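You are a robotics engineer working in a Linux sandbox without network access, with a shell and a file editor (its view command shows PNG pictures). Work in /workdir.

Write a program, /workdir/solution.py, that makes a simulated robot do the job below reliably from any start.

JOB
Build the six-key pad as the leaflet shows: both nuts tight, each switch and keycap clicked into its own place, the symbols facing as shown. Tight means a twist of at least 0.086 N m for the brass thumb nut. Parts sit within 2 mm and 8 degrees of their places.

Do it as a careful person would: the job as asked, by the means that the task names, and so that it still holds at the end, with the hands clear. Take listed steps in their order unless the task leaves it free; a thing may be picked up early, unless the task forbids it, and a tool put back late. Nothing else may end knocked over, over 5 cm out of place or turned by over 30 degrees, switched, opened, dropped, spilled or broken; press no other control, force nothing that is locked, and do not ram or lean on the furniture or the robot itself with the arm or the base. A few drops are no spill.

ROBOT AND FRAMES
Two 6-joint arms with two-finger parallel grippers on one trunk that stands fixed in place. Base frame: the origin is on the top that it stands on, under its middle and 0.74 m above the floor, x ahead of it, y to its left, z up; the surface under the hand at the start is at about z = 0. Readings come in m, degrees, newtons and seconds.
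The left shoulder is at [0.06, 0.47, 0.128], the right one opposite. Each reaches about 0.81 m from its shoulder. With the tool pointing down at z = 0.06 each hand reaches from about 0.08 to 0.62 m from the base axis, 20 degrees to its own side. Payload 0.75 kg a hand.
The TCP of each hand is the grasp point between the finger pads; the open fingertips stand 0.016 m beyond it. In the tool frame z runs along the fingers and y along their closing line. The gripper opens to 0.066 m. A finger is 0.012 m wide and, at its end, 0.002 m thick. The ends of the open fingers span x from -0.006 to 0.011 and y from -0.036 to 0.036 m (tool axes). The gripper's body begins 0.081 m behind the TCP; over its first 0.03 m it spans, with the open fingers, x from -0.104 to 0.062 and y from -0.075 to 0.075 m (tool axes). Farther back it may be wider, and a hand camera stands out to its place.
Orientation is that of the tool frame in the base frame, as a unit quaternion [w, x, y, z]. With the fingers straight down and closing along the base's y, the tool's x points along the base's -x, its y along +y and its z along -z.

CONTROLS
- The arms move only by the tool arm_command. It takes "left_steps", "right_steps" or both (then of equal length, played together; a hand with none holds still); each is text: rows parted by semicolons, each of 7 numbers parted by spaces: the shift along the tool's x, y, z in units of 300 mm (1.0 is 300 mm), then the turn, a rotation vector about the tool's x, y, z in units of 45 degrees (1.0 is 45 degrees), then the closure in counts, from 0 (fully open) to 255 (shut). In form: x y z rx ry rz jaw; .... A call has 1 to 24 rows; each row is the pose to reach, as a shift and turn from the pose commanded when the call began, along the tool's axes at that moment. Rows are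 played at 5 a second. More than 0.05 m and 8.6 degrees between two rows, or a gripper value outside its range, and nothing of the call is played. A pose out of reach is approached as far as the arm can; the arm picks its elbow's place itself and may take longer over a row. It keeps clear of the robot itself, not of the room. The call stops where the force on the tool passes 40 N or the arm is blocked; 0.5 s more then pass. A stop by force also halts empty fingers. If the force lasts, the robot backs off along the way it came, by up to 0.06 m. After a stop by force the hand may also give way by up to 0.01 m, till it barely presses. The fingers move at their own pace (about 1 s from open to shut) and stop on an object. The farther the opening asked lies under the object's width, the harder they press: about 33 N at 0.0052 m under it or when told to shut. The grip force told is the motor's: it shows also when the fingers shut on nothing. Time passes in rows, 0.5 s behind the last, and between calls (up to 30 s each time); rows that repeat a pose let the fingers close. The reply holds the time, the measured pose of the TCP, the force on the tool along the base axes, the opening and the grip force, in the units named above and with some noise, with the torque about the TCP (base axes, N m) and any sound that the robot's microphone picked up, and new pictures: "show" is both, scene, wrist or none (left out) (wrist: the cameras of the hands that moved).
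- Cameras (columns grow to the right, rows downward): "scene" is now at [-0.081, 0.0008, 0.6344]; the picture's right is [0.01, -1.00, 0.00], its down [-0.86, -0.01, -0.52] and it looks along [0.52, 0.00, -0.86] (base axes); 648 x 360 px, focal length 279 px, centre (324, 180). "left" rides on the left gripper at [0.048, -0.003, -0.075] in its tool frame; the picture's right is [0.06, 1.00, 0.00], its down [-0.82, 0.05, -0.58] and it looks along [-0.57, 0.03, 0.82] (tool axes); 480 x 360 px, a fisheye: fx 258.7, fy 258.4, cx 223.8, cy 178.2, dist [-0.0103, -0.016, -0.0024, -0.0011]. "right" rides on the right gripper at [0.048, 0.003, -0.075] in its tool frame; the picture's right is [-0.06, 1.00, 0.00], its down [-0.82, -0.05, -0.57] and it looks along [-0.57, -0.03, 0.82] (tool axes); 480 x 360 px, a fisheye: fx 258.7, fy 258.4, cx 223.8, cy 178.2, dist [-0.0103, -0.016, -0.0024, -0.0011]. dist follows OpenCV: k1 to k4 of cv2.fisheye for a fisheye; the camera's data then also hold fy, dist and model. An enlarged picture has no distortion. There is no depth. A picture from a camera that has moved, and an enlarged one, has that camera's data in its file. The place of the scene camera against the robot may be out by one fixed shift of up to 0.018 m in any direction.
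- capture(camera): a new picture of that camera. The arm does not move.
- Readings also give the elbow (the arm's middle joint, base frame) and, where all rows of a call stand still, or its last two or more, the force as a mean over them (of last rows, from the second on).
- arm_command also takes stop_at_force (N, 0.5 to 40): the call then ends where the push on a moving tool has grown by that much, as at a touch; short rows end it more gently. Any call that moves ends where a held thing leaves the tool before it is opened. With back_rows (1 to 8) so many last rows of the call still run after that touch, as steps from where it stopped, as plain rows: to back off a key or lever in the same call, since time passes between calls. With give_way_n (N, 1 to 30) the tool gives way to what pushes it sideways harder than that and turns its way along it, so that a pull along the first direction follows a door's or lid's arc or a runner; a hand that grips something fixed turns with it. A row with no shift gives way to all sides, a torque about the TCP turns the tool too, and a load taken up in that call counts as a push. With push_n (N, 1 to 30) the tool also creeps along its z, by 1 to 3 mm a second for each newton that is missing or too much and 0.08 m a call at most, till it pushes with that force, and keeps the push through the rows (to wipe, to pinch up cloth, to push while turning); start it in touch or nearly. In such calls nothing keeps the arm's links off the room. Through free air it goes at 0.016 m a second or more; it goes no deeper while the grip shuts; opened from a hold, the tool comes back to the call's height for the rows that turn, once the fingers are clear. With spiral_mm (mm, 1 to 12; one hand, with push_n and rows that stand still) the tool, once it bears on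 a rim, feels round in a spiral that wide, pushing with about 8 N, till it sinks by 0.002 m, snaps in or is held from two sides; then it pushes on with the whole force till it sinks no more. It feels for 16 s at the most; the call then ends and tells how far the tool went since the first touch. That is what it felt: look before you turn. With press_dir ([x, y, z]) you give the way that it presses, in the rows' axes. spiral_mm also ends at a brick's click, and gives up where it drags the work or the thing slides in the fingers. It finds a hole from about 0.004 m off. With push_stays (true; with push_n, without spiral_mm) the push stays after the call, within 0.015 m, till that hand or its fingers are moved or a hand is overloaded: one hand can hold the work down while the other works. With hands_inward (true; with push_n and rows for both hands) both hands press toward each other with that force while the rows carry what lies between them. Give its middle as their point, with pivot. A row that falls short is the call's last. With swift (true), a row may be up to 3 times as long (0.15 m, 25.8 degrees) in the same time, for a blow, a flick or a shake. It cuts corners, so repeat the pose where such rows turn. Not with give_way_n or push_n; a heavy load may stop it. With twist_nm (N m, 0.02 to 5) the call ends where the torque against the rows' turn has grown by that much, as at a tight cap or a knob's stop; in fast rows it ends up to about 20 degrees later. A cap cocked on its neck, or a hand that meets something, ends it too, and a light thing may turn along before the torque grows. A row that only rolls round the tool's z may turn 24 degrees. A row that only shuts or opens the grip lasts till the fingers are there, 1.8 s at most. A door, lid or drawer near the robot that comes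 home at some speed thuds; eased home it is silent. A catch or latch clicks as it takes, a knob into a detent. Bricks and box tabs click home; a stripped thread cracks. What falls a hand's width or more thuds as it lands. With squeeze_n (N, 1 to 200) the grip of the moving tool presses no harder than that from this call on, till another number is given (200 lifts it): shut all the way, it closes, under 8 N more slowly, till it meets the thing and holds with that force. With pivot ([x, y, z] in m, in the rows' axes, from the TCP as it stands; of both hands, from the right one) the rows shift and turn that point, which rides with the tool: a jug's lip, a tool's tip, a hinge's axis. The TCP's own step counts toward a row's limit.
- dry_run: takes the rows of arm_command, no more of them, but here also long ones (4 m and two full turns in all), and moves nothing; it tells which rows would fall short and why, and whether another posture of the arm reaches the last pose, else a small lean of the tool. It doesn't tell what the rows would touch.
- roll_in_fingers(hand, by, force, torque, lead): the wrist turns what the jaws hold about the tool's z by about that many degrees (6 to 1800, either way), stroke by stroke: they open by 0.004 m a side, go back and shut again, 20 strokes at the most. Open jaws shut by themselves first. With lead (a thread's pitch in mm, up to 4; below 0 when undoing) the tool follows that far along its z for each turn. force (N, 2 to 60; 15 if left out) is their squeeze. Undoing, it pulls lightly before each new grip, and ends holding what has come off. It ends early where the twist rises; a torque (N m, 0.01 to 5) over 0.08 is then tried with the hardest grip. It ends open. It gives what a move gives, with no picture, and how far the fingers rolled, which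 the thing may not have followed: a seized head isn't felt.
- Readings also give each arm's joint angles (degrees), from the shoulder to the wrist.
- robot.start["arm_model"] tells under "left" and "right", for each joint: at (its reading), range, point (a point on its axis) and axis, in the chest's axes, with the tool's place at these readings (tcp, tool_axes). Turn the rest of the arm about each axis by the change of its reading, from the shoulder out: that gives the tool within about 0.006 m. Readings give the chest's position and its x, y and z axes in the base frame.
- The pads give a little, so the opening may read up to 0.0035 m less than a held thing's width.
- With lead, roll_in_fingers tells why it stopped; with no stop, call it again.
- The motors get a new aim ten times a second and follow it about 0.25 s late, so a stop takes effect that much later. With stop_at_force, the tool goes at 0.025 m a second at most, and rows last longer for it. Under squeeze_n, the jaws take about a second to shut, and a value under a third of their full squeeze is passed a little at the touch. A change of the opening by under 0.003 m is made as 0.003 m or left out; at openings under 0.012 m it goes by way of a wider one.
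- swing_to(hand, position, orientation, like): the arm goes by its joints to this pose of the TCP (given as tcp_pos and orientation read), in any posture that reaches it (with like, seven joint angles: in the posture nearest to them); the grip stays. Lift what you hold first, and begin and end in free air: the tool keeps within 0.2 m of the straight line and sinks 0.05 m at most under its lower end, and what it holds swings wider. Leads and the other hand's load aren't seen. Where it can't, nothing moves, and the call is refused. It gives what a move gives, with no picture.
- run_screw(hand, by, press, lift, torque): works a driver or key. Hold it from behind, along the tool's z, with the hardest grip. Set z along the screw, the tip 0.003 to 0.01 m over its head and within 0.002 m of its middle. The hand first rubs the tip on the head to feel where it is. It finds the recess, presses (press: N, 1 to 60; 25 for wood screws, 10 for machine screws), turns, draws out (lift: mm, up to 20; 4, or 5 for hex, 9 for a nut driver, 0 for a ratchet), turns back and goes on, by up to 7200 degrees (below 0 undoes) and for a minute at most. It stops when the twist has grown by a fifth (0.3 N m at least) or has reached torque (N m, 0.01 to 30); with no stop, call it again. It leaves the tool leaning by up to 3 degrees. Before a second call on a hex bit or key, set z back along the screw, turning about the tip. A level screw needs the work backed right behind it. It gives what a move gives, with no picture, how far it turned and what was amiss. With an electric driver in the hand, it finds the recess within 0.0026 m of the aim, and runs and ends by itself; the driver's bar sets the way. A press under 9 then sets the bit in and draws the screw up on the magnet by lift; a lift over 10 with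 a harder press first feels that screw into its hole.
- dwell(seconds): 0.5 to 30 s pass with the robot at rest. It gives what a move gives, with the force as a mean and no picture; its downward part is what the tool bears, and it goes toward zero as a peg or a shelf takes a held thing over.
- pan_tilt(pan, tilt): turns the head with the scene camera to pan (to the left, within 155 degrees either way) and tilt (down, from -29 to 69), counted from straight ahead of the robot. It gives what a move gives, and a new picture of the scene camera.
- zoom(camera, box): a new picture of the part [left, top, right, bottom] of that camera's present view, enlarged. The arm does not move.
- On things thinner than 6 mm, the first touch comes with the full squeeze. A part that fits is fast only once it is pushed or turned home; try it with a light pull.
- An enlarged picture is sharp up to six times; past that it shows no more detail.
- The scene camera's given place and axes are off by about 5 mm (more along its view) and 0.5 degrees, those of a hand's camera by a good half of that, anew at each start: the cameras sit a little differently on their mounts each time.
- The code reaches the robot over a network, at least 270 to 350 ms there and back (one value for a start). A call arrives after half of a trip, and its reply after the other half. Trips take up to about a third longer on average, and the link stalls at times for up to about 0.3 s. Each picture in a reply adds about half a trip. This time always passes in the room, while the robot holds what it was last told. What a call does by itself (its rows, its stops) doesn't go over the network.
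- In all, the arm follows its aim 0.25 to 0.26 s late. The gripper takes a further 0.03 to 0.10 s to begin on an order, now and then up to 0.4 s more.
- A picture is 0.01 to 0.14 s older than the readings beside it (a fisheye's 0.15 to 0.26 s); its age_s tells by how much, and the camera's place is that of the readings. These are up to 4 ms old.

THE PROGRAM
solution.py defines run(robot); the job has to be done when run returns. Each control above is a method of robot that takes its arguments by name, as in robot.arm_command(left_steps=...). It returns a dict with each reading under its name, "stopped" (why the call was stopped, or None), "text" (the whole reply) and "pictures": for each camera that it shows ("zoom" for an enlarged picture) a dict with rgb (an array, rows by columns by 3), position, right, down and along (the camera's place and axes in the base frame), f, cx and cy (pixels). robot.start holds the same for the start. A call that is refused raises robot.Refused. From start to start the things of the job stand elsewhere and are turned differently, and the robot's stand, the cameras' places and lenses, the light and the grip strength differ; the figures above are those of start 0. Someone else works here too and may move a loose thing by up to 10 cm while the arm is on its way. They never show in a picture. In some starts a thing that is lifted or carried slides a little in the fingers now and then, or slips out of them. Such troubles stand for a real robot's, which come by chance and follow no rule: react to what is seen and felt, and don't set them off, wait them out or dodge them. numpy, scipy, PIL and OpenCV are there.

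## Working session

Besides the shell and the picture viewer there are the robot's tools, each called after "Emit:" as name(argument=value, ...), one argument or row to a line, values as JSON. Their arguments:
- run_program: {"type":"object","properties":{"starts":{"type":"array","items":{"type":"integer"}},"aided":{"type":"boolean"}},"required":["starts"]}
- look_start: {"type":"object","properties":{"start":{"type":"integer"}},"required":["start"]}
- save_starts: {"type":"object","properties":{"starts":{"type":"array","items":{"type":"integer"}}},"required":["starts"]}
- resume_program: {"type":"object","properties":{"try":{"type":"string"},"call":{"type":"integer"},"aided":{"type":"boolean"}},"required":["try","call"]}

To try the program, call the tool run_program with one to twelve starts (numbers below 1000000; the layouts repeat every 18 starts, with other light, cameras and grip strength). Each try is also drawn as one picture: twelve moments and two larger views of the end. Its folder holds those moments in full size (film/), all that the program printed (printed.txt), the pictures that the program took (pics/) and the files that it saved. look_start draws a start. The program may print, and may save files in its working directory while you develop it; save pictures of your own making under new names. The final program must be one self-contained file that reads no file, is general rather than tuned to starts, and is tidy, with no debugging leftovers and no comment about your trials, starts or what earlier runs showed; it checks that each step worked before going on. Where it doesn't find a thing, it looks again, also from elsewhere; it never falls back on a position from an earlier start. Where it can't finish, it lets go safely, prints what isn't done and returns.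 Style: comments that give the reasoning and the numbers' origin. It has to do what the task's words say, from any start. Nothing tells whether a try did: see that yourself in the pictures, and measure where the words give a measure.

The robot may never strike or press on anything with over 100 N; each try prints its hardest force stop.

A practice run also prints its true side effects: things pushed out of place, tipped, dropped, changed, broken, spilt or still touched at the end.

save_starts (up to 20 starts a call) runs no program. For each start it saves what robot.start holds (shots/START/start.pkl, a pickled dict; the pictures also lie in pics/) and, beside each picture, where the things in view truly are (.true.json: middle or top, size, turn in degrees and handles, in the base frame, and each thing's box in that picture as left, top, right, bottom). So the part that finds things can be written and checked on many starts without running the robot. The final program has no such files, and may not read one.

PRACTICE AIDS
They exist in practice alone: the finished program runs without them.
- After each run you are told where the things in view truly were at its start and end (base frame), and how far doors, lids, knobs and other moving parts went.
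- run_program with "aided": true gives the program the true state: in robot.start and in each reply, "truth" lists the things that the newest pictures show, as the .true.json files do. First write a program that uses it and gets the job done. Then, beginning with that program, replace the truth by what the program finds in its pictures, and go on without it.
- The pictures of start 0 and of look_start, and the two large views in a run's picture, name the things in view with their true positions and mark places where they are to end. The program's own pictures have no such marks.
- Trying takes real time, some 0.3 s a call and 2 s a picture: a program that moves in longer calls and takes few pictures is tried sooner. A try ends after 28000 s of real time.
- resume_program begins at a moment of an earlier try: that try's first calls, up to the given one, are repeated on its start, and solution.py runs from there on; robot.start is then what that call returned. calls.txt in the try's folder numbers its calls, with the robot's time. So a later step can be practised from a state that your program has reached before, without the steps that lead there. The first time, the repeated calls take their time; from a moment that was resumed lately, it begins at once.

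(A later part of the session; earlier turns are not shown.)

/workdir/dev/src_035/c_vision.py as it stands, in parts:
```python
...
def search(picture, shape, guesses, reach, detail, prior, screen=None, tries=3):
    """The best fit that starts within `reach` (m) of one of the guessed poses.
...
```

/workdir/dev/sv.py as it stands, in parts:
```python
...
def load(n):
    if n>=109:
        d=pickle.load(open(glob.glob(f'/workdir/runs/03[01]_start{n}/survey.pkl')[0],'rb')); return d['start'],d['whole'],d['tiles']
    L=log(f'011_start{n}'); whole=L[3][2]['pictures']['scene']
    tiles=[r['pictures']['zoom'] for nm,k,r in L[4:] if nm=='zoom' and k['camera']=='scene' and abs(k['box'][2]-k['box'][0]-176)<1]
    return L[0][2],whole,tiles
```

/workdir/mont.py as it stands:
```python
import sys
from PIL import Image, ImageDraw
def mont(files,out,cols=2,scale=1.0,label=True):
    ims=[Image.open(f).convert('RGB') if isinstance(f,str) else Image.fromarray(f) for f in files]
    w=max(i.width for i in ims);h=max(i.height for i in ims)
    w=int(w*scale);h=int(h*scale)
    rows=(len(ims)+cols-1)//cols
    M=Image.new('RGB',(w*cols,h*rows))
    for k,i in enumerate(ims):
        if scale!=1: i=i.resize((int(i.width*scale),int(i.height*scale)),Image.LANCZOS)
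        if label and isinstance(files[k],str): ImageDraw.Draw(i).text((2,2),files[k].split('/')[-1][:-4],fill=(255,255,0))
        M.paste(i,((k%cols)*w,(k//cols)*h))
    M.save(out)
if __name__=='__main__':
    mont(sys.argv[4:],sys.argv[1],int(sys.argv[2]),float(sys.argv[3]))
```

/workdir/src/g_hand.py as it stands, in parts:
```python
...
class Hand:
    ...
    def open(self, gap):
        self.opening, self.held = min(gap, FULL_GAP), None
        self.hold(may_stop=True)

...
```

```bash
cd /workdir; cat > dev/tr.sh <<'EOF'
#!/bin/bash
# tr.sh run start pattern before [after] [max]
f=/workdir/runs/$(printf %03d $((10#$1)))_start$2/trace.txt
grep -v " cal \|travel" $f | cut -c1-170 | grep -m${6:-1} -B$4 -A${5:-0} -- "$3" | sed 's/  */ /g'
EOF
chmod +x dev/tr.sh; echo 100; dev/tr.sh 36 100 "not home" 26 2; echo; echo 104;  dev/tr.sh 36 104 "red switch: it is not home" 26 2
```

```text
100
[ 332 505.1] loose ov52 0.80/444 [ 0.14 -0.05 -0.47 0.44 0.52 0.09] at [211.7 19.63 7.14] tilt 32 colour [ 55. 67. 121.] med [ 96. 97. 101.] misfit 1.5
[ 336 511.3] settle [ 0.02 0.04 -0.08 -0. -0.12 -0.04]
[ 337 512.8] closed F[-0.6, -1.0, 5.5] Tz0.04 gap13.0
[ 340 515.9] held ov53 0.73/334 [ 0.5 -0.01 0.1 0.02 0.04 0.14] gap 13.0
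[ 343 522.5] held ov54 0.75/337 [-0. -0. 0.06 -0.06 -0.08 -0.02] gap 13.0
[ 344 522.5] pad ov55 1.00/340 [ 0.12 -0.31 0.21 0. 0. -0.03]
[ 344 522.5] both [-0.83 -0.13 17.92 -0.26 -0.17 0.03] aside 0.85 h 17.96 F[-1.2, -0.9, 2.5] Tz0.00 gap13.0
[ 347 527.0] held ov56 0.73/337 [ 0. -0.02 -0.07 -0.06 0.1 -0.02] gap 13.0
[ 348 527.0] pad ov57 1.00/353 [-0.28 0.25 0.42 0. -0.01 0.02]
[ 348 527.0] both [-1.02 0.16 8.76 -0.09 0.4 0.06] aside 1.04 h 8.81 F[0.3, -0.6, 2.0] Tz0.01 gap13.0
[ 350 531.2] settle [ 0.07 0.27 -0.09 -0.11 0.12 0.01]
[ 352 534.3] press (3, 6, 6) F[-1.4, 1.1, 1.8] Tz-0.03 gap13.0 [-1.45 0.19 -3.21]
[ 354 535.7] held ov58 0.88/327 [ 0.13 0.06 -0.23 0.4 -0.14 0.17] gap 13.0
[ 355 535.7] pad ov59 1.00/350 [-0.12 -1.14 0.31 0. 0.03 -0.07]
[ 355 535.7] both [ 0.03 -0.21 0.57 0.07 0.42 0.15] aside 0.23 h 0.61 F[-0.2, 0.2, 1.4] Tz0.02 gap13.0
[ 356 538.9] press (8, 10, 10) F[1.1, -0.5, 8.0] Tz0.01 gap13.0 [-0.16 0. -1.24]
[ 357 540.4] press (12, 14, 14) F[1.3, -1.3, 12.6] Tz0.00 gap13.0 [-0.17 0.01 -0.09]
[ 358 541.8] press (16, 18, 18) F[-1.0, 0.8, 16.3] Tz0.02 gap13.0 [-0.12 -0.05 -0.03]
[ 359 543.4] press (20, 22, 22) F[-2.0, 2.1, 20.0] Tz-0.04 gap13.0 [-0.15 -0.01 -0.04]
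[ 360 544.8] press (24, 26, 26) F[1.2, -2.7, 22.1] Tz0.04 gap13.0 [-0.12 -0.04 -0.05]
[ 361 546.2] press (28, 30, 30) F[-1.4, 2.7, 22.8] Tz0.03 gap13.1 [-0.15 0.01 -0.01]
[ 362 547.8] press (32, 34, 34) F[0.5, -0.3, 24.5] Tz0.04 gap13.1 [-0.23 -0.01 -0.16]
[ 363 549.2] press (36, 38, 38) F[1.8, -1.3, 28.4] Tz0.00 gap13.1 [ 0.02 -0.18 -0.2 ]
[ 363 549.2] click False F[1.8, -1.3, 28.4] Tz0.00 gap13.1
[ 368 554.7] pad ov60 1.00/395 [0.03 0.05 0.01 0.01 0.03 0.09]
[ 369 554.7] seated blue switch ov61 0.95/369 [ 0.29 0.08 -0.57 0.15 -0.52 0.04] aside 0.31 h -0.52
[ 369 554.7] PRINT The blue switch: it is not home.
[ 369 554.7] free hands
[ 382 563.1] survey missing [] base [311.75 97.06 -0.05 -0.01 -0.02 -89.68]

104
[ 754 1218.4] held ov112 0.72/357 [-0. 0.03 -0.05 0.07 -0.01 -0.01] gap 13.1
[ 755 1218.4] pad ov113 0.99/201 [-0.43 -0.19 -0.17 -0. -0.03 0.01]
[ 755 1218.4] both [-0.16 -0.12 17.55 -0.1 0.15 0.24] aside 0.23 h 17.57 F[-0.4, 1.4, 2.0] Tz-0.02 gap13.1
[ 758 1222.8] held ov114 0.69/353 [-0.03 0.01 -0.05 0.02 0.06 0.01] gap 13.1
[ 759 1222.8] pad ov115 1.00/210 [-0.02 -0.17 0.3 -0. -0.05 -0.08]
[ 759 1222.8] both [ 0.25 -0.51 8.69 -0.16 -0.07 0.02] aside 0.57 h 8.71 F[0.6, 0.1, 2.4] Tz-0.03 gap13.1
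[ 771 1238.9] settle [-0.36 -0.3 0.14 0.05 -0.16 -0.05]
[ 773 1241.8] press (3, 6, 6) F[0.5, 0.8, 5.8] Tz-0.02 gap13.1 [-0.29 -0.49 -1.36]
[ 775 1243.1] held ov116 0.68/352 [ 0.01 -0.02 -0.01 -0.08 -0.06 0.02] gap 13.1
[ 776 1243.1] pad ov117 1.00/209 [-0.03 -0.02 -0.02 0. -0.06 0.05]
[ 776 1243.1] both [-0.32 -0.35 2.86 0.08 0.1 0.08] aside 0.49 h 2.87 F[0.5, 1.6, 5.9] Tz-0.01 gap13.1
[ 777 1262.6] * arm_command ['the right tool went since the first touch: [0.0, -0.0001, -0.0005]']
[ 779 1263.9] held ov118 0.77/299 [-0.16 0.01 0.17 0.25 -0. 0.17] gap 13.1
[ 780 1263.9] pad ov119 0.99/222 [-0.19 -0.19 -0.05 0. -0.08 0.04]
[ 780 1263.9] both [ 0. -0.25 -0.75 0.09 -0.21 -0.51] aside 0.30 h -0.72 F[0.7, -1.0, 6.9] Tz0.05 gap13.1
[ 781 1267.2] press (8, 10, 10) F[-0.4, 1.1, 10.1] Tz-0.04 gap13.1 [-0.05 0.04 -0.02]
[ 782 1268.6] press (12, 14, 14) F[0.3, 0.7, 13.8] Tz0.02 gap13.1 [-0.08 -0.03 0.03]
[ 783 1270.0] press (16, 18, 18) F[1.6, 1.5, 16.7] Tz-0.07 gap13.1 [-0.08 -0.03 0. ]
[ 784 1271.5] press (20, 22, 22) F[0.7, 2.3, 20.9] Tz-0.05 gap13.1 [-0.14 0.03 -0.03]
[ 785 1273.1] press (24, 26, 26) F[0.8, 1.2, 21.2] Tz-0.04 gap13.1 [-0.14 0.02 -0.09]
[ 786 1274.5] press (28, 30, 30) F[1.6, 2.0, 22.9] Tz-0.07 gap13.1 [-0.14 0.02 0. ]
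[ 787 1275.9] press (32, 34, 34) F[0.4, 0.6, 23.8] Tz-0.03 gap13.3 [-0.14 0. -0.22]
[ 788 1277.4] press (36, 38, 38) F[1.5, 3.6, 33.1] Tz-0.01 gap13.3 [-0.23 0.1 0. ]
[ 788 1277.4] click False F[1.5, 3.6, 33.1] Tz-0.01 gap13.3
[ 793 1282.8] pad ov120 0.99/246 [ 0.02 -0.64 -0.05 0. -0.02 0.14]
[ 794 1282.8] seated red switch ov121 0.84/379 [-0.23 -0.38 -0.61 0.03 -0.11 0.05] aside 0.45 h -0.59
[ 794 1282.8] PRINT The red switch: it is not home.
[ 794 1282.8] free hands
[ 808 1292.7] survey missing [] base [277.71 -69.14 -0.07 0.04 0.03 4.18]
```

```bash
cd /workdir/runs; for d in 036_start*; do echo "== $d"; grep -B1 " click " $d/trace.txt | grep press | sed 's/.*press (\([0-9]*\), \([0-9]*\).*/\2/' | tr '\n' ' '; echo; grep " click " $d/trace.txt | awk '{print $4}' | tr '\n' ' '; echo;  done; grep -h "heard" 036_start*/trace.txt | sed 's/.*\* //' | sort | uniq -c
```

```text
== 036_start100
38 38 38 38 38 38 
click click click click click click 
== 036_start101
10 22 14 22 14 14 26 10 
click click click click click click click click click 
== 036_start102


== 036_start104
38 38 
click click 
== 036_start105


== 036_start106
14 26 14 14 14 18 
click click click click click click 
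== 036_start107


== 036_start108
22 14 26 14 22 14 
click click click click click click click 
== 036_start111


== 036_start113


== 036_start114
18 18 14 14 18 
click click click click click 
== 036_start117
34 14 
click click click 
      1 arm_command ['heard: snap', "stopped in row 3 (left hand): the force on the tool changed by as much as was asked; the commanded pose now lies on the row's line, as far along as the tool got"]
     28 arm_command ['heard: snap']
      1 arm_command ['heard: thud', 'stopped in row 8 (left hand): the held thing left the tool']
      2 arm_command ['the left tool went since the first touch: [0.0001, 0.0, -0.0008]', 'heard: snap', 'stopped in row 2 (left hand): it sank and bears again, or is held from two sides']
```

```bash
cd /workdir/runs; for d in 036_start*; do echo "$d $(grep -c heard $d/trace.txt)"; done; python -c "
import pickle
for n in (100,101,104):
    t=pickle.load(open(f'036_start{n}/truth_end.pkl','rb'))
    for x in t:
        if 'switch' in x['name'] or 'plate' in x['name'] or 'circuit' in x['name'] or 'nut' in x['name']: print(n,{k:v for k,v in x.items() if k not in ('box',)})
"; ls 036_start100; cat 036_start100/calls.txt | sed -n 350,362p | cut -c1-250
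```

```text
036_start100 0
036_start101 9
036_start102 0
036_start104 0
036_start105 0
036_start106 6
036_start107 0
036_start108 7
036_start111 0
036_start113 0
036_start114 5
036_start117 5
100 {'name': 'keypad circuit board', 'centre': [0.316, 0.096, 0.021], 'size': [0.17, 0.05, 0.005], 'yaw': -90.0, 'tilt': 0, 'foot_top_z': [0.019, 0.024]}
100 {'name': 'switch plate', 'centre': [0.307, 0.096, 0.023], 'size': [0.17, 0.032, 0.005], 'yaw': 90.0, 'tilt': 0, 'foot_top_z': [0.021, 0.026]}
100 {'name': 'brass thumb nut', 'centre': [0.384, 0.106, 0.006], 'size': [0.018, 0.018, 0.012], 'yaw': 49.0, 'tilt': 0, 'foot_top_z': [0.0, 0.012]}
100 {'name': 'brass thumb nut', 'centre': [0.419, 0.19, 0.006], 'size': [0.018, 0.018, 0.012], 'yaw': -56.0, 'tilt': 0, 'foot_top_z': [0.0, 0.012]}
100 {'name': 'red key switch', 'centre': [0.119, 0.34, 0.008], 'size': [0.016, 0.016, 0.019], 'yaw': 75.0, 'tilt': 101, 'foot_top_z': [-0.002, 0.017]}
100 {'name': 'yellow key switch', 'centre': [0.305, 0.261, 0.008], 'size': [0.016, 0.016, 0.019], 'yaw': -94.0, 'tilt': 101, 'foot_top_z': [-0.002, 0.017]}
100 {'name': 'blue key switch', 'centre': [0.307, 0.106, 0.027], 'size': [0.016, 0.016, 0.019], 'yaw': 90.0, 'tilt': 0, 'foot_top_z': [0.018, 0.037]}
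100 {'name': 'brown key switch', 'centre': [0.307, 0.086, 0.027], 'size': [0.016, 0.016, 0.019], 'yaw': 90.0, 'tilt': 0, 'foot_top_z': [0.018, 0.037]}
100 {'name': 'green key switch', 'centre': [0.306, 0.068, 0.027], 'size': [0.016, 0.016, 0.019], 'yaw': 90.0, 'tilt': 0, 'foot_top_z': [0.018, 0.037]}
100 {'name': 'purple key switch', 'centre': [0.179, 0.414, 0.008], 'size': [0.016, 0.016, 0.019], 'yaw': 82.0, 'tilt': 101, 'foot_top_z': [-0.002, 0.017]}
101 {'name': 'keypad circuit board', 'centre': [0.303, 0.004, 0.021], 'size': [0.17, 0.05, 0.005], 'yaw': -113.0, 'tilt': 0, 'foot_top_z': [0.019, 0.024]}
101 {'name': 'switch plate', 'centre': [0.295, 0.008, 0.023], 'size': [0.17, 0.032, 0.005], 'yaw': -113.0, 'tilt': 0, 'foot_top_z': [0.021, 0.026]}
101 {'name': 'brass thumb nut', 'centre': [0.428, -0.03, 0.006], 'size': [0.018, 0.018, 0.012], 'yaw': 93.0, 'tilt': 0, 'foot_top_z': [0.0, 0.012]}
101 {'name': 'brass thumb nut', 'centre': [0.141, 0.179, 0.006], 'size': [0.018, 0.018, 0.012], 'yaw': 35.0, 'tilt': 0, 'foot_top_z': [0.0, 0.012]}
101 {'name': 'red key switch', 'centre': [0.185, 0.335, 0.008], 'size': [0.016, 0.016, 0.019], 'yaw': -174.0, 'tilt': 101, 'foot_top_z': [-0.002, 0.017]}
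101 {'name': 'green key switch', 'centre': [0.283, -0.018, 0.027], 'size': [0.016, 0.016, 0.019], 'yaw': -113.0, 'tilt': 0, 'foot_top_z': [0.018, 0.037]}
101 {'name': 'purple key switch', 'centre': [0.276, -0.036, 0.027], 'size': [0.016, 0.016, 0.019], 'yaw': 67.0, 'tilt': 0, 'foot_top_z': [0.018, 0.037]}
104 {'name': 'keypad circuit board', 'centre': [0.278, -0.062, 0.021], 'size': [0.17, 0.05, 0.005], 'yaw': 5.0, 'tilt': 0, 'foot_top_z': [0.019, 0.024]}
104 {'name': 'switch plate', 'centre': [0.279, -0.071, 0.023], 'size': [0.17, 0.032, 0.005], 'yaw': -175.0, 'tilt': 0, 'foot_top_z': [0.021, 0.026]}
104 {'name': 'brass thumb nut', 'centre': [0.205, -0.077, 0.032], 'size': [0.018, 0.018, 0.012], 'yaw': -51.0, 'tilt': 0, 'foot_top_z': [0.026, 0.038]}
104 {'name': 'brass thumb nut', 'centre': [0.354, -0.065, 0.032], 'size': [0.018, 0.018, 0.012], 'yaw': -170.0, 'tilt': 0, 'foot_top_z': [0.026, 0.038]}
104 {'name': 'red key switch', 'centre': [0.231, -0.075, 0.027], 'size': [0.016, 0.016, 0.019], 'yaw': 5.0, 'tilt': 0, 'foot_top_z': [0.018, 0.037]}
104 {'name': 'yellow key switch', 'centre': [0.199, 0.271, 0.008], 'size': [0.016, 0.016, 0.019], 'yaw': 149.0, 'tilt': 101, 'foot_top_z': [-0.002, 0.017]}
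104 {'name': 'blue key switch', 'centre': [0.11, 0.079, 0.008], 'size': [0.016, 0.016, 0.019], 'yaw': -88.0, 'tilt': 101, 'foot_top_z': [-0.002, 0.017]}
104 {'name': 'brown key switch', 'centre': [0.11, 0.016, 0.008], 'size': [0.016, 0.016, 0.019], 'yaw': -169.0, 'tilt': 101, 'foot_top_z': [-0.002, 0.017]}
104 {'name': 'green key switch', 'centre': [0.465, 0.297, 0.008], 'size': [0.016, 0.016, 0.019], 'yaw': -88.0, 'tilt': 101, 'foot_top_z': [-0.002, 0.017]}
104 {'name': 'purple key switch', 'centre': [0.251, 0.088, 0.008], 'size': [0.016, 0.016, 0.019], 'yaw': -7.0, 'tilt': 101, 'foot_top_z': [-0.002, 0.017]}
calls.txt
film
film.png
ov
pics
printed.txt
solution.py
trace.txt
truth_end.pkl
350 531.2 s dwell
351 532.8 s arm_command
352 534.3 s arm_command
353 535.7 s dwell
354 536.0 s zoom
355 537.0 s zoom
356 538.9 s arm_command
357 540.4 s arm_command
358 541.8 s arm_command
359 543.4 s arm_command
360 544.8 s arm_command
361 546.2 s arm_command
362 547.8 s arm_command
```

```bash
cd /workdir; cat > dev/clicks.py <<'EOF'
import sys,glob,re
for d in sorted(glob.glob('/workdir/runs/%s_start*'%sys.argv[1])):
    L=open(d+'/trace.txt').read().split('\n'); name=''
    for i,l in enumerate(L):
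        if '=====' in l: name=l.split('===== ')[1].split(' cpu')[0]
        if ' click ' in l:
            j=i-1; ps=[]
            while 'press' in L[j] or '*' in L[j]:
                if 'press' in L[j]:
                    m=re.search(r'press \((\d+), (\d+).*F\[(.*?)\].*\[(.*)\]',L[j]); ps.append('%s:%.0f/%.2f'%(m[2],float(m[3].split(',')[2]),float(m[4].split()[2])))
                else: ps.append('SNAP' if 'snap' in L[j] else '*')
                j-=1
            b=re.search(r'aside (\S+) h (\S+)',L[j]); s=[re.search(r'aside (\S+) h (\S+)',x) for x in L[i:i+6] if 'seated' in x]
            print(d[-3:],name.ljust(14),'before',b and b.groups(),' '.join(ps[::-1]),'after',s and s[0].groups())
EOF
python dev/clicks.py 036
```

```text
100 blue switch    before ('0.23', '0.61') 10:8/-1.24 14:13/-0.09 18:16/-0.03 22:20/-0.04 26:22/-0.05 30:23/-0.01 34:24/-0.16 38:28/-0.20 after ('0.31', '-0.52')
100 blue switch    before None 10:10/0.09 14:15/0.00 18:14/0.00 22:15/-0.04 26:21/0.00 30:22/-0.01 34:24/0.00 38:24/-0.06 after ('0.15', '-0.69')
100 brown switch   before ('0.34', '0.07') 10:10/-0.53 14:17/0.00 18:17/0.00 22:17/0.00 26:22/0.00 30:24/-0.09 34:25/-0.10 38:25/-0.12 after ('0.33', '-0.41')
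100 brown switch   before None 10:10/0.03 14:14/0.01 18:17/-0.07 22:17/0.09 26:21/-0.09 30:24/0.00 34:24/0.01 38:26/-0.30 after ('0.34', '-0.71')
100 green switch   before ('0.33', '0.71') 10:10/-0.55 14:13/0.01 18:16/-0.06 22:18/0.03 26:23/-0.09 30:25/-0.22 34:24/-0.18 38:27/-1.42 after ('0.43', '-0.46')
100 green switch   before None 10:9/-0.95 14:14/-0.00 18:17/0.00 22:19/-0.04 26:22/0.00 30:24/0.00 34:22/0.03 38:30/-0.30 after ('0.48', '-0.53')
101 yellow switch  before ('0.18', '0.63') SNAP 10:8/-0.92 after ('0.18', '-0.58')
101 teal keycap    before ('0.34', '0.80') 10:13/-0.08 14:13/-0.10 18:17/-0.15 SNAP 22:17/-0.97 after ('0.54', '-0.40')
101 blue switch    before ('0.21', '0.64') 10:10/-0.22 SNAP 14:14/-0.83 after ('0.34', '-0.08')
101 grey keycap    before ('0.57', '0.99') 10:11/-0.09 14:13/-0.09 18:16/-0.14 SNAP 22:17/-1.10 after ('0.82', '0.07')
101 brown switch   before ('2.48', '2.87')  after ('0.51', '0.33')
101 orange keycap  before ('0.49', '1.85') 10:10/-0.12 SNAP 14:14/-0.99 after ('1.10', '0.67')
101 green switch   before ('0.69', '2.16') 10:9/-0.57 SNAP 14:11/-0.99 after ('0.11', '-0.16')
101 black keycap   before ('0.38', '1.23') 10:12/0.02 14:14/-0.07 18:16/-0.10 22:17/-0.14 SNAP 26:20/-0.79 after ('0.47', '-0.54')
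101 purple switch  before ('0.23', '1.08') SNAP 10:8/-1.13 after ('0.88', '0.83')
104 red switch     before ('0.30', '-0.72') 10:10/-0.02 14:14/0.03 18:17/0.00 22:21/-0.03 26:21/-0.09 30:23/0.00 34:24/-0.22 38:33/0.00 after ('0.45', '-0.59')
104 red switch     before None 10:10/-0.13 14:12/-0.09 18:18/0.03 22:17/-0.07 26:19/0.01 30:22/-0.08 34:23/-0.09 38:24/-1.19 after ('0.54', '-0.66')
106 blue switch    before ('0.26', '0.41') 10:10/-0.11 SNAP 14:11/-1.11 after ('0.35', '-0.40')
106 grey keycap    before ('0.65', '0.84') 10:10/0.08 14:13/-0.12 18:14/0.02 22:19/-0.06 SNAP 26:19/-1.08 after ('0.44', '-0.65')
106 green switch   before ('0.30', '0.82') 10:11/-0.29 SNAP 14:15/-1.07 after ('0.10', '-0.57')
106 black keycap   before ('1.55', '2.12') 10:12/-0.23 SNAP 14:13/-0.78 after ('0.46', '-0.76')
106 purple switch  before ('0.15', '1.27') 10:10/-0.21 SNAP 14:11/-0.81 after ('0.35', '-0.52')
106 pink keycap    before ('0.77', '1.38') 10:12/-0.15 14:13/-0.00 SNAP 18:14/-0.95 after ('0.71', '-0.51')
108 red switch     before ('0.17', '-0.41')  after ('0.12', '-0.59')
108 white keycap   before ('0.51', '0.93') 10:11/-0.13 14:13/0.03 18:15/-0.12 SNAP 22:16/-1.26 after ('0.56', '-0.33')
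108 yellow switch  before ('0.26', '0.84') 10:10/-0.28 SNAP 14:14/-1.09 after ('0.21', '-0.55')
108 teal keycap    before ('0.75', '1.83') 10:12/0.00 14:15/-0.16 18:16/0.01 22:19/-0.08 SNAP 26:20/-1.41 after ('10.29', '-1.30')
108 blue switch    before ('0.25', '0.69') 10:8/-0.25 SNAP 14:14/-0.87 after ('0.34', '0.03')
108 grey keycap    before ('0.38', '1.32') 10:11/-0.11 14:12/-0.09 18:16/0.00 SNAP 22:16/-1.10 after ('0.48', '-0.03')
108 brown switch   before ('0.23', '1.60') 10:7/-1.04 SNAP 14:12/-0.98 after ('0.34', '-0.22')
114 red switch     before ('0.46', '1.61') 10:7/-0.74 14:11/-0.15 SNAP 18:15/-0.90 after ('0.32', '0.24')
114 white keycap   before ('0.81', '0.98') 10:10/-0.08 14:12/-0.10 SNAP 18:13/-0.95 after ('0.69', '0.12')
114 yellow switch  before ('0.38', '0.54') 10:10/-0.34 SNAP 14:13/-1.04 after ('0.24', '-0.65')
114 blue switch    before ('0.28', '1.33') 10:8/-0.75 SNAP 14:14/-0.91 after ('0.23', '-0.55')
114 grey keycap    before ('0.63', '0.95') 10:13/-0.08 14:14/-0.25 SNAP 18:17/-1.00 after ('1.14', '0.88')
117 brown switch   before ('0.18', '-0.25')  after ('0.17', '-0.39')
117 orange keycap  before ('0.77', '0.99') 10:10/-0.01 14:13/-0.10 18:18/-0.01 22:18/-0.20 26:18/-0.44 30:20/-0.55 SNAP 34:21/-1.37 after ('0.99', '-0.22')
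117 green switch   before ('0.23', '0.86') 10:11/-0.38 SNAP 14:12/-0.77 after ('0.16', '-0.71')
```

```bash
cd /workdir; echo 108; dev/tr.sh 36 108 "seated teal" 30 4; echo; echo 107; dev/tr.sh 36 107 "does not show around" 14 22
```

```text
108
[ 491 778.4] closed F[-7.1, 8.7, -0.1] Tz-0.01 gap15.9
[ 494 781.4] held ov95 0.86/296 [-1.21 -0.01 -0.56 0.27 0.47 0.34] gap 15.9
[ 497 788.5] held ov96 0.88/292 [ 0.01 -0.03 -0.1 -0.06 0. -0.05] gap 15.9
[ 498 788.5] pad ov97 0.85/407 [-0.03 -0.14 0.37 0.03 -0.1 0.03]
[ 498 788.5] both [-0.48 1.25 15.98 -0.1 -0.03 -0.32] aside 1.38 h 15.99 F[1.0, -0.7, 2.6] Tz0.03 gap15.9
[ 501 793.0] held ov98 0.89/292 [-0.05 0.03 0.16 0.02 0. 0. ] gap 15.9
[ 502 793.0] pad ov99 0.86/418 [-0.13 -0.42 0.36 0.03 -0.1 -0.03]
[ 502 793.0] both [-0.44 0.17 8.74 -0.16 0.13 -0.19] aside 0.49 h 8.77 F[0.4, -0.8, 2.3] Tz-0.03 gap15.9
[ 504 797.3] settle [-0.18 0.19 0.21 0.07 -0.01 0.2 ]
[ 506 800.4] press (3, 6, 6) F[0.7, -1.1, 8.9] Tz-0.04 gap15.9 [ 0.41 0.13 -0.82]
[ 508 801.8] LOW ov100 0.64/267
[ 508 801.8] held ov100 0.64/267 [-3.29 0.07 -0.1 0.39 -0.78 0.08] gap 15.9
[ 509 801.8] pad ov101 0.90/393 [ 0.71 0.21 0.16 0.06 -0.09 0.05]
[ 509 801.8] both [-3.69 -0.16 0.74 0.19 -0.85 -0.17] aside 3.71 h 0.83 F[1.3, -0.1, 9.1] Tz-0.02 gap15.9
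[ 512 806.8] held ov102 0.87/286 [ 3.33 -0.09 -0.08 -0.42 0.79 -0.11] gap 15.9
[ 513 806.8] pad ov103 0.90/421 [-0.19 0.43 -0.13 0.06 -0.04 0.11]
[ 513 806.8] both [ 2.72 -0.97 7.19 -0.3 0.82 -0.36] aside 2.93 h 7.29 F[1.7, 0.4, -2.8] Tz-0.05 gap15.9
[ 521 818.5] settle [ 0.17 -0.08 0.1 0.02 -0.03 -0.05]
[ 523 821.6] press (3, 6, 6) F[0.6, -2.3, 9.6] Tz0.00 gap15.9 [ 0.04 -0.75 -0.46]
[ 525 823.0] held ov104 0.69/236 [ 0.71 0.07 0.45 0.23 -7.68 0.08] gap 15.9
[ 526 823.0] pad ov105 0.90/406 [ 0.04 -0.59 0.19 0.05 -0.09 -0.08]
[ 526 823.0] both [ 0.7 -0.04 1.17 0.13 -7.51 0.1 ] aside 0.75 h 1.83 F[1.5, -1.8, 10.1] Tz0.01 gap15.9
[ 527 826.4] press (8, 10, 10) F[-2.1, 2.7, 12.4] Tz0.00 gap15.9 [ 0.04 -0.01 0. ]
[ 528 827.9] press (12, 14, 14) F[0.2, 0.0, 15.1] Tz-0.02 gap15.9 [ 0.1 -0.08 -0.16]
[ 529 829.4] press (16, 18, 18) F[-0.4, 1.2, 16.3] Tz-0.03 gap15.9 [ 0.1 -0.17 0.01]
[ 530 830.9] press (20, 22, 22) F[-0.9, 2.3, 19.0] Tz0.01 gap15.9 [ 0.09 -0.18 -0.08]
[ 531 832.4] * arm_command ['heard: snap']
[ 531 832.4] press (24, 26, 26) F[0.8, -1.3, 20.5] Tz-0.05 gap15.9 [-0.21 0.24 -1.41]
[ 531 832.4] click True F[0.8, -1.3, 20.5] Tz-0.05 gap15.9
[ 536 837.9] pad ov106 0.88/452 [ 0.04 0.39 0.1 0.06 -0.06 0.01]
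[ 537 837.9] seated teal keycap ov107 0.78/275 [ 0.29 0.11 -1.41 1.07 -0.87 -90.01] aside 10.29 h -1.30
[ 537 837.9] ===== blue switch cpu 89
[ 537 837.9] grasp left roll 0.6 open 27 [ 1.87 0. -0.12]
[ 540 847.6] loose ov108 0.95/271 [ 0.48 -1.6 -0.31 -0.36 -1.92 -0.06] at [471.34 349.49 7.45] tilt 99 colour [ 28. 54. 110.] med [128. 136. 134.] misfit 0.6
[ 540 847.6] grasp left roll 0.7 open 27 [ 1.77 -0. -0.34]

107
[ 188 298.7] loose ov26 0.83/218 [ 0.2 -0.47 -0.06 -0.12 0.18 -0.49] at [204.55 -97.42 -0.06] tilt 0 colour [77. 55. 25.] med [ 97. 102. 97.] misfit 0.5
[ 188 298.7] grasp right seat 0.0 open 30 [-0. -3.4 4. ]
[ 191 305.3] loose ov27 0.83/290 [ 0.1 0.34 -0.15 0.14 0.12 0.23] at [204.75 -97.13 -0.21] tilt 0 colour [94. 70. 33.] med [76. 78. 74.] misfit 0.9
[ 195 311.1] settle [-0.61 -0.3 0. -0.02 -0.13 0.07]
[ 196 312.4] closed F[-1.1, -1.2, 6.0] Tz0.04 gap16.5
[ 199 315.3] held ov28 0.92/234 [ 0.02 -0.58 0.19 -0.02 -0.09 -0.01] gap 16.5
[ 199 315.3] roll range (-165, 165, np.float64(-3.2232163716621756))
[ 203 325.6] held ov29 0.87/232 [ 0.01 0. 0.09 0.09 -0.14 -0.12] gap 16.5
[ 204 325.6] pad ov30 0.96/57 [-0.43 0.92 0.11 -0.01 0.01 -0.25]
[ 204 325.6] both [ 1.07 0.33 16.52 0.18 0.13 -0.03] aside 1.12 h 16.54 F[0.6, 1.5, 2.1] Tz-0.03 gap16.5
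[ 207 329.7] held ov31 0.91/231 [-0. -0. -0. 0. 0.07 -0.07] gap 16.5
[ 208 329.7] LOW ov32 NONE
[ 209 329.7] whole [-0.21 0.02 0. 0. 0. 0.29]
[ 210 329.7] LOW ov33 NONE
[ 210 329.7] PRINT The left thumb nut: the pad does not show around its seat.
[ 210 329.7] free hands
[ 211 335.2] spot [180. -20. 0.] 0.0
[ 215 350.9] held ov34 0.91/234 [-0.03 -0.01 -0.03 -0.1 0.13 -0.06] gap 16.5
[ 221 359.4] settle [-0.43 0.7 -0.7 -0.07 -0.09 0.05]
[ 236 369.6] survey missing [] base [289.01 -78.24 -0.01 0.02 0. -82.9 ]
[ 236 369.6] ===== left thumb nut cpu 64
[ 236 369.6] grasp right seat 0.0 open 30 [-0. -3.4 4. ]
[ 239 387.0] loose ov35 0.81/217 [-0.1 -0.38 -0.21 0.09 0.14 0.12] at [179.1 -18.95 -0.32] tilt 0 colour [75. 54. 25.] med [108. 114. 108.] misfit 0.5
[ 239 387.0] grasp right seat 0.0 open 30 [-0. -3.4 4. ]
[ 242 392.7] loose ov36 0.81/285 [ 0.06 -0.12 -0.27 0.1 0.07 -0.13] at [179.09 -19.08 -0.59] tilt 0 colour [82. 61. 31.] med [104. 110. 104.] misfit 0.6
[ 248 400.9] settle [-0.05 0.47 -0.28 -0.21 0.04 0.1 ]
[ 249 402.1] closed F[2.0, 2.7, 0.1] Tz0.01 gap15.8
[ 252 405.1] held ov37 0.92/218 [-0.05 0.86 -0.24 0.89 0.61 -0.35] gap 15.8
[ 252 405.1] roll range (-165, 165, np.float64(-2.9690051138275635))
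[ 256 415.9] held ov38 0.83/217 [ 0.01 -0.03 0.1 0.05 -0.1 -0.22] gap 15.8
[ 257 415.9] LOW ov39 NONE
[ 258 415.9] whole [-0.29 0.03 0.01 -0.01 -0.01 0.07]
[ 259 415.9] LOW ov40 NONE
[ 259 415.9] PRINT The left thumb nut: the pad does not show around its seat.
[ 259 415.9] free hands
[ 260 421.5] spot [180. -20. 0.] 0.0
[ 264 433.6] held ov41 0.96/218 [-0.03 -0.01 -0. -0.1 0.11 0.36] gap 15.8
```

```bash
cd /workdir; grep -n "===== teal" -A6 runs/036_start108/trace.txt | cut -c1-170| head -12; R=runs/036_start108/ov; python mont.py pics/m1.png 4 0.7 $R/093.jpg $R/094.jpg $R/095.jpg $R/100.jpg $R/104.jpg $R/107.jpg runs/036_start107/ov/030.jpg runs/036_start107/ov/032.jpg
```

```text
247:[ 459  717.9] ===== teal keycap cpu 80
248-[ 459  717.9]   grasp left seat 3.3 open 30 [0. 0. 3.]
249-[ 461  728.6]   travel left [404.58  12.59  33.  ] [  53.   51.   44.    2.   84. -106.]
250-[ 463  730.0]   loose ov91 0.83/269 [  -1.11   -0.07    0.43    0.48    0.05 -179.66] at [405.69  12.88   0.43] tilt 0 colour [49. 98. 96.] med [100. 116. 109.] misfi
251-[ 463  730.0]   grasp left seat 3.3 open 30 [0. 0. 3.]
252-[ 465  738.5]   travel left [405.79  13.02  33.43] [52. 53. 39.  2. 88. 73.]
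253-[ 467  739.8]   loose ov92 0.82/268 [ -0.85  -0.28   0.17  -0.76   0.4  179.8 ] at [404.95  12.39   0.6 ] tilt 0 colour [28. 98. 97.] med [124. 134. 127.] misfit 0.5
```

View /workdir/pics/m1.png

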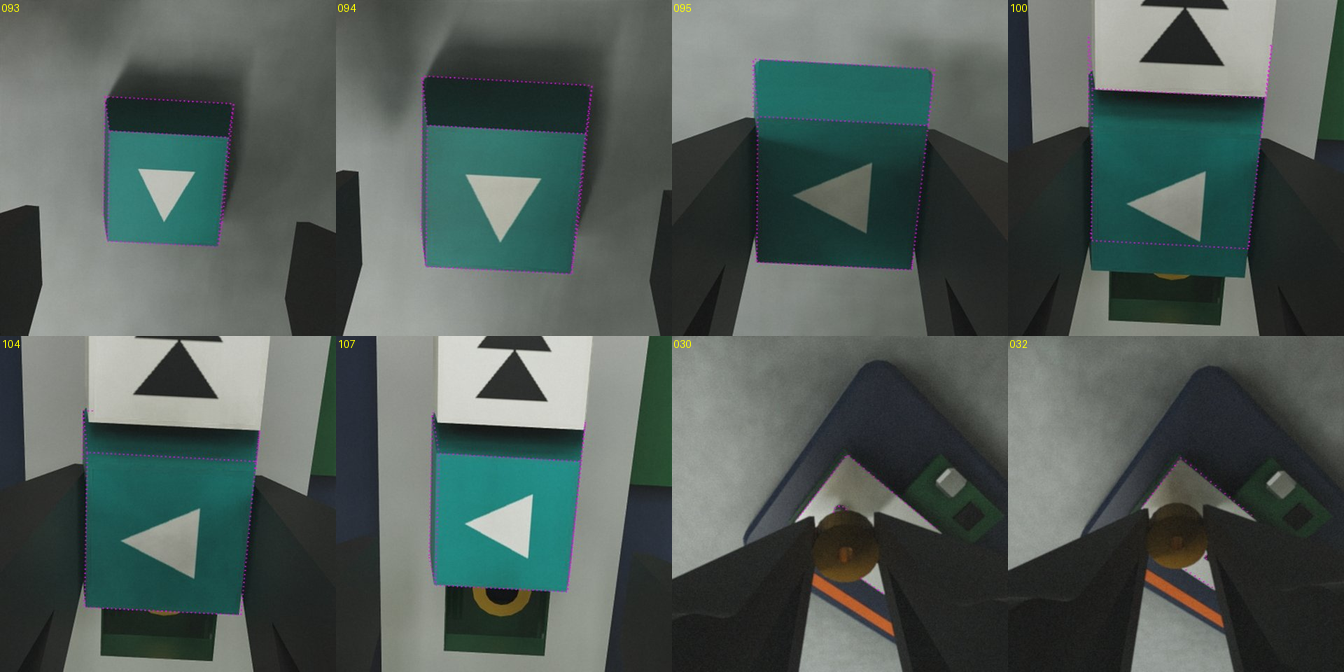

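```bash
cd /workdir; echo 102; dev/tr.sh 36 102 "does not show around" 12 1; echo; echo 104; dev/tr.sh 36 104 "does not show around" 10 1;  echo; echo 105; grep -v " cal \|travel" runs/036_start105/trace.txt | cut -c1-150 | sed 's/  */ /g' | sed -n 3,100p
```

```text
102
[ 470 757.2] loose ov74 0.84/281 [ 0.03 -0.08 -0.04 0.03 -0.05 -0.44] at [306.65 -23.92 0.27] tilt 0 colour [83. 61. 25.] med [100. 110. 116.] misfit 0.3
[ 476 765.4] settle [-0.88 -0.2 -0.01 0.01 -0.2 -0.11]
[ 477 766.7] closed F[-1.5, -3.9, 1.4] Tz-0.04 gap15.5
[ 480 769.6] held ov75 0.96/214 [-0.19 -0.63 -0. -0.24 -0.29 0.03] gap 15.5
[ 480 769.6] roll range (35, 135, np.float64(-6.37354253384558))
[ 483 775.6] held ov76 0.86/213 [ 0.04 0.01 -0.11 -0.15 0.01 -0.33] gap 15.5
[ 484 775.6] pad ov77 0.98/56 [ 0.37 0.69 0.13 -0.01 -0.01 0.09]
[ 484 775.6] both [ 0.17 0.74 17.49 -0.05 -0.09 0.07] aside 0.77 h 17.50 F[-0.2, 1.8, 1.9] Tz-0.02 gap15.5
[ 487 779.9] held ov78 0.86/213 [-0.06 -0.04 0.14 -0.07 0.13 0.06] gap 15.5
[ 488 779.9] LOW ov79 NONE
[ 489 779.9] whole [ 0.01 -0.28 0. 0. 0. 0.01]
[ 490 779.9] LOW ov80 NONE
[ 490 779.9] PRINT The right thumb nut: the pad does not show around its seat.
[ 490 779.9] free hands

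104
[ 81 160.8] loose ov1 0.81/206 [-0.52 -1.76 2.2 0.41 -0.48 0.79] at [353.19 146.61 13.95] tilt 0 
[ 81 160.8] grasp left seat 5.3 open 46 [-43. 27. -1.]
[ 84 168.3] loose ov2 0.75/208 [ 0.03 0.91 1.23 0.39 0.47 -0.46] at [354.09 146.51 15.18] tilt 1 
[ 92 179.0] settle [ 0.26 -0.37 -0.06 0.06 0.05 -0.02]
[ 93 180.4] closed F[2.5, -1.8, -0.7] Tz-0.06 gap33.1
[ 96 183.4] held ov3 0.79/161 [-0.04 -0.29 -0.35 0.19 0.3 -0.05] gap 33.1
[ 100 192.6] held ov4 0.86/158 [-0.01 -0.04 -0.08 0.03 -0.08 -0.05] gap 33.1
[ 101 192.6] LOW ov5 0.64/73
[ 102 192.6] whole [-1.11 -8.2 0. 0. 0. -5.44]
[ 103 192.6] LOW ov6 NONE
[ 103 192.6] PRINT The circuit board: the pad does not show around its seat.
[ 103 192.6] free hands

105
[ 80 140.8] survey missing [] base [265.3 11.94 0.01 0.01 0. -87.78]
[ 80 140.8] ===== circuit board cpu 30
[ 80 140.8] grasp left seat 1.1 open 44 [ 0. 0. -1.]
[ 83 165.2] loose ov1 0.94/316 [ 0.26 -2.12 1.63 -0.24 -0.42 -0.26] at [351.22 227.35 13.62] tilt 0 
[ 83 165.2] grasp left seat 1.1 open 44 [ 0. 0. -1.]
[ 86 169.6] loose ov2 0.94/348 [-0.03 0.09 0.11 -0.17 0. 0.02] at [351.31 227.38 13.73] tilt 0 
[ 92 178.1] settle [-0.62 0.06 -0.35 0.05 -0.21 0.06]
[ 93 179.4] closed F[0.7, 0.3, 0.8] Tz-0.02 gap30.9
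[ 94 181.6] * arm_command ['stopped in row 4 (left hand): the held thing left the tool']
[ 94 181.6] PRINT The circuit board: stopped in row 4 (left hand): the held thing left the tool; the commanded pose is now the measured one.
[ 94 181.6] free hands
[ 108 189.6] survey missing [] base [265.31 11.94 0.01 0. 0. -87.78]
[ 108 189.6] ===== circuit board cpu 36
[ 108 189.6] grasp left seat 1.1 open 44 [ 0. 0. -1.]
[ 111 204.7] loose ov3 0.97/313 [-0.29 -0.68 -0.03 -0. -0.12 0.05] at [350.28 228.16 13.61] tilt 0 
[ 111 204.7] grasp left seat 1.1 open 44 [ 0. 0. -1.]
[ 114 208.9] loose ov4 0.96/349 [-0. -0.32 0.06 -0.3 0.06 -0.01] at [349.96 228.17 13.68] tilt 1 
[ 120 217.6] settle [-0.37 -0.7 -0.14 0.12 -0.05 0.02]
[ 121 219.1] closed F[-0.7, 1.4, 2.5] Tz-0.06 gap30.9
[ 124 222.1] held ov5 0.97/333 [-0.39 0.19 -0.38 0.3 -0.04 -0.37] gap 30.9
[ 127 228.4] held ov6 0.95/332 [-0.03 0.01 0. 0.07 -0.01 0.02] gap 30.9
[ 128 228.4] pad ov7 1.00/174 [ 0.44 0.13 -0.02 -0.02 0. -0.06]
[ 128 228.4] both [ 2.31 0.23 24.08 -0.01 -0.36 -0.15] aside 2.37 h 24.56 F[0.6, -0.3, 2.0] Tz-0.01 gap30.9
[ 131 233.0] held ov8 0.96/332 [ 0. -0.01 0.02 -0.03 0.01 0.01] gap 30.9
[ 132 233.0] pad ov9 1.00/178 [-0.36 -0.15 -0.1 -0.02 -0. 0.08]
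[ 132 233.0] both [ 0.17 0.24 14.37 -0.04 -0.03 -0.19] aside 0.53 h 14.42 F[0.9, -1.1, 1.8] Tz0.01 gap30.9
[ 134 237.1] settle [-0.09 0.26 -0.32 -0.04 0.01 -0.05]
[ 137 240.7] held ov10 0.97/331 [-0. -0.02 -0.01 0.02 0. -0.01] gap 30.9
[ 138 240.7] pad ov11 0.99/214 [ 0.14 -0.04 0.07 -0.02 0.02 -0.09]
[ 138 240.7] both [-0.46 -0.2 5.89 -0.1 0.15 0.08] aside 0.56 h 6.10 F[-0.3, -0.7, 2.4] Tz0.00 gap30.9
[ 142 247.8] settle [ 0.38 -0.04 -0.21 0. 0.14 0.06]
[ 147 253.2] pad ov12 1.00/266 [-0.66 0.17 -0.23 -0.02 0. 0.14]
[ 148 253.2] seated circuit board ov13 0.95/313 [-0.16 -0.16 -0.42 -0.07 -0.22 -0.14] aside 0.38 h -0.13
[ 148 253.2] ===== switch plate cpu 43
[ 148 253.2] grasp right seat 0.1 open 44 [0. 0. 1.2]
[ 152 266.7] loose ov14 1.00/357 [-0.94 0.52 0.24 0.36 0.01 0.05] at [ 347.98 -216.73 14.07] tilt 0 
[ 152 266.7] grasp right seat 0.1 open 44 [0. 0. 1.2]
[ 155 271.1] loose ov15 0.99/403 [-0.1 -0.32 0.21 0.21 0.02 -0.06] at [ 348.3 -216.83 14.28] tilt 0 
[ 163 282.1] settle [-0.73 0.7 0.36 0.1 -0. 0.1 ]
[ 164 283.3] closed F[1.8, 0.9, -0.7] Tz0.03 gap31.6
[ 167 286.3] held ov16 0.96/395 [-1.16 -0.15 0.08 -0.51 0.16 0.08] gap 31.6
[ 170 292.4] held ov17 0.99/394 [-0.01 0.03 0.01 0.21 0.02 0.02] gap 31.6
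[ 171 292.4] pad ov18 1.00/210 [ 0.64 -0.12 0.2 -0.02 0. 0. ]
[ 171 292.4] both [-2.5 -3.88 21.47 -0.49 0.19 0.14] aside 4.78 h 21.80 F[-0.3, 0.9, 1.4] Tz-0.04 gap31.6
[ 174 296.9] held ov19 0.99/394 [-0.01 0. 0.01 0.1 -0.01 -0. ] gap 31.6
[ 175 296.9] pad ov20 1.00/206 [ 0.27 0.2 0.2 -0.01 0. -0.07]
[ 175 296.9] both [-0.11 -2.38 14.17 -0.46 0.01 0.04] aside 2.44 h 14.24 F[-0.5, 0.4, 0.4] Tz0.02 gap31.6
[ 194 321.5] settle [-0.11 0.16 -0.15 0.16 0.03 -0.09]
[ 197 325.1] held ov21 0.99/389 [ 0.04 -0.01 -1.15 0.02 0.32 0.04] gap 31.6
[ 198 325.1] pad ov22 1.00/206 [-0.13 -0.24 0.14 -0.02 0.01 0.05]
[ 198 325.1] both [ 0.42 -0.55 4.54 -0. -0.16 -0.02] aside 0.71 h 4.75 F[0.6, -0.2, 2.4] Tz0.03 gap31.6
[ 208 339.0] settle [ 0.67 0.4 0.59 -0.11 0. -0.04]
[ 213 344.3] pad ov23 0.99/251 [ 0.27 0.11 -0.15 -0.02 0.02 -0.01]
[ 214 344.3] seated switch plate ov24 1.00/362 [ 0.33 -0.58 0.17 0.16 -0.87 0.02] aside 0.69 h 1.33
[ 214 344.3] PRINT The switch plate: it is not home.
[ 214 344.3] free hands
[ 227 353.5] survey missing [] base [265.35 11.93 0.01 0. 0. -87.79]
[ 227 353.5] ===== switch plate cpu 51
[ 227 353.5] grasp left seat 0.0 open 44 [0. 0. 1.2]
[ 230 368.1] loose ov25 0.96/380 [-0.19 -0.24 0.16 -0.32 -0.12 -0.09] at [264.62 11.46 21.4 ] tilt 1 
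[ 230 368.1] grasp left seat 0.0 open 44 [0. 0. 1.2]
[ 231 368.1] pad ov26 1.00/274 [ 0.42 -0.25 0.12 -0.01 -0. -0.02]
[ 234 373.1] loose ov27 0.94/440 [ 0.17 -0.02 0.04 -0.4 -0.02 0.04] at [264.61 11.28 21.44] tilt 1 
[ 242 384.3] settle [ 0.54 0.01 0.17 -0.01 0.07 -0.19]
[ 243 385.9] closed F[-0.4, 0.9, -0.6] Tz-0.04 gap31.6
[ 246 388.9] held ov28 0.92/451 [ 0.02 0.13 -0.05 0.09 0.3 -0.19] gap 31.6
[ 249 392.7] held ov29 0.91/450 [-0.01 -0.01 0. -0.02 -0.01 -0.01] gap 31.6
[ 250 392.7] pad ov30 1.00/202 [-0.64 -0.07 -0.35 -0.03 -0.02 0.09]
[ 250 392.7] both [ 0.19 0.97 20.85 0.04 0.18 -0.1 ] aside 1.12 h 21.09 F[-2.5, 7.1, -0.1] Tz-0.02 gap31.6
[ 253 397.2] held ov31 0.93/451 [ 0.02 0. -0.02 -0.03 0.01 0.01] gap 31.6
[ 254 397.2] pad ov32 1.00/206 [ 0.35 0.35 0.08 -0.02 -0.01 -0.02]
[ 254 397.2] both [-0.62 0.33 13.21 -0.08 0.16 0.28] aside 0.97 h 13.42 F[0.5, -0.3, 1.0] Tz-0.01 gap31.6
[ 260 406.5] settle [ 0.03 0.26 0.21 -0.02 -0.11 0.04]
[ 263 409.9] held ov33 0.94/451 [-0. -0. 0.03 -0.09 -0.36 -0.02] gap 31.6
[ 264 409.9] pad ov34 1.00/216 [ 0.31 -0.28 0.25 -0.02 0.01 0.02]
[ 264 409.9] both [-0.56 0.52 4.81 0.08 -0.34 -0.02] aside 0.78 h 5.26 F[1.2, -1.2, 2.5] Tz0.04 gap31.6
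[ 272 421.6] settle [-0.19 -0.09 0.44 0.11 -0.09 0.05]
[ 277 426.9] pad ov35 1.00/259 [-0.5 0.2 -0.26 -0.02 0.01 0.04]
[ 278 426.9] seated switch plate ov36 0.96/395 [ 0.39 -0.07 0.6 0.17 -0.91 -0.09] aside 0.44 h 1.81
[ 278 426.9] PRINT The switch plate: it is not home.
[ 278 426.9] free hands
[ 291 436.2] survey missing [] base [265.22 11.8 0.01 0. 0. -87.77]
[ 291 436.2] ===== switch plate cpu 61
[ 291 436.2] grasp left seat 0.0 open 44 [0. 0. 1.2]
[ 294 451.5] loose ov37 0.95/385 [ 0.09 -0.22 0.25 -0.33 -0.15 -0.02] at [264.89 11.12 21.63] tilt 1 
[ 294 451.5] grasp left seat 0.0 open 44 [0. 0. 1.2]
[ 295 451.5] pad ov38 1.00/291 [ 0.59 -0.26 0.29 -0.01 -0.02 0.03]
[ 298 456.9] loose ov39 0.95/446 [-0.19 0.06 -0.18 -0.41 0.02 -0.05] at [264.94 11.3 21.45] tilt 1 
[ 304 465.6] settle [ 0.38 0.66 -0.07 -0.22 0.09 0.05]
[ 305 467.1] closed F[1.7, -3.6, 0.5] Tz0.01 gap31.6
[ 308 470.1] held ov40 0.91/450 [ 0.48 0.11 -0.05 -0.28 0.2 0.09] gap 31.6
[ 311 473.5] held ov41 0.91/451 [-0.01 0.03 -0.01 0.07 -0.01 0.01] gap 31.6
[ 312 473.5] pad ov42 0.99/204 [-0.71 0.04 -0.17 -0.03 -0. -0.04]
[ 312 473.5] both [ 0.56 1.39 22.16 -0.02 0.3 -0.14] aside 1.68 h 22.56 F[-3.2, 7.0, -0.9] Tz0.00 gap31.6
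[ 315 477.8] held ov43 0.93/449 [-0. -0.03 0.01 -0.09 -0.01 -0.01] gap 31.6
[ 316 477.8] pad ov44 1.00/204 [ 0.43 0.07 0.2 -0.02 -0. 0.07]
[ 316 477.8] both [-0.35 0.79 14.08 0.02 -0.09 -0.14] aside 1.05 h 14.21 F[2.3, -3.3, 0.7] Tz-0.01 gap31.6
[ 332 499.1] settle [ 0.09 0.54 0.01 -0.18 0.01 -0.08]
```

```bash
cd /workdir; grep "seated\|loose.*tilt 1" runs/036_start105/trace.txt | cut -c1-150 | sed 's/  */ /g' | grep seated; ls runs/036_start105/film; R=runs/036_start105/ov; python mont.py pics/m1.png 3 0.9 $R/013.jpg $R/024.jpg $R/036.jpg runs/036_start104/ov/005.jpg runs/036_start104/ov/006.jpg runs/036_start102/ov/079.jpg
```

```text
[ 148 253.2] seated circuit board ov13 0.95/313 [-0.16 -0.16 -0.42 -0.07 -0.22 -0.14] aside 0.38 h -0.13
[ 214 344.3] seated switch plate ov24 1.00/362 [ 0.33 -0.58 0.17 0.16 -0.87 0.02] aside 0.69 h 1.33
[ 278 426.9] seated switch plate ov36 0.96/395 [ 0.39 -0.07 0.6 0.17 -0.91 -0.09] aside 0.44 h 1.81
[ 364 536.9] seated switch plate ov52 0.96/404 [ 0.08 0.49 0.72 0.06 -0.91 -0.01] aside 0.51 h 1.92
[ 436 629.2] seated switch plate ov64 0.95/403 [-0.41 -0.04 0.62 0.12 -0.96 -0.07] aside 0.45 h 1.90
[ 498 709.5] seated switch plate ov76 0.95/402 [-0.11 -0.42 0.77 0.14 -1.05 -0.06] aside 0.51 h 2.16
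[ 556 785.1] seated switch plate ov88 0.95/398 [-0.07 0.26 0.76 0.11 -1.05 -0.05] aside 0.33 h 2.16
[ 618 865.5] seated switch plate ov100 0.96/402 [ 0.04 0.27 0.84 0.09 -1.09 -0.07] aside 0.38 h 2.29
00_0s.png
01_33s.png
02_87s.png
03_133s.png
04_190s.png
05_296s.png
06_393s.png
07_546s.png
08_638s.png
09_710s.png
10_836s.png
11_884s.png
```

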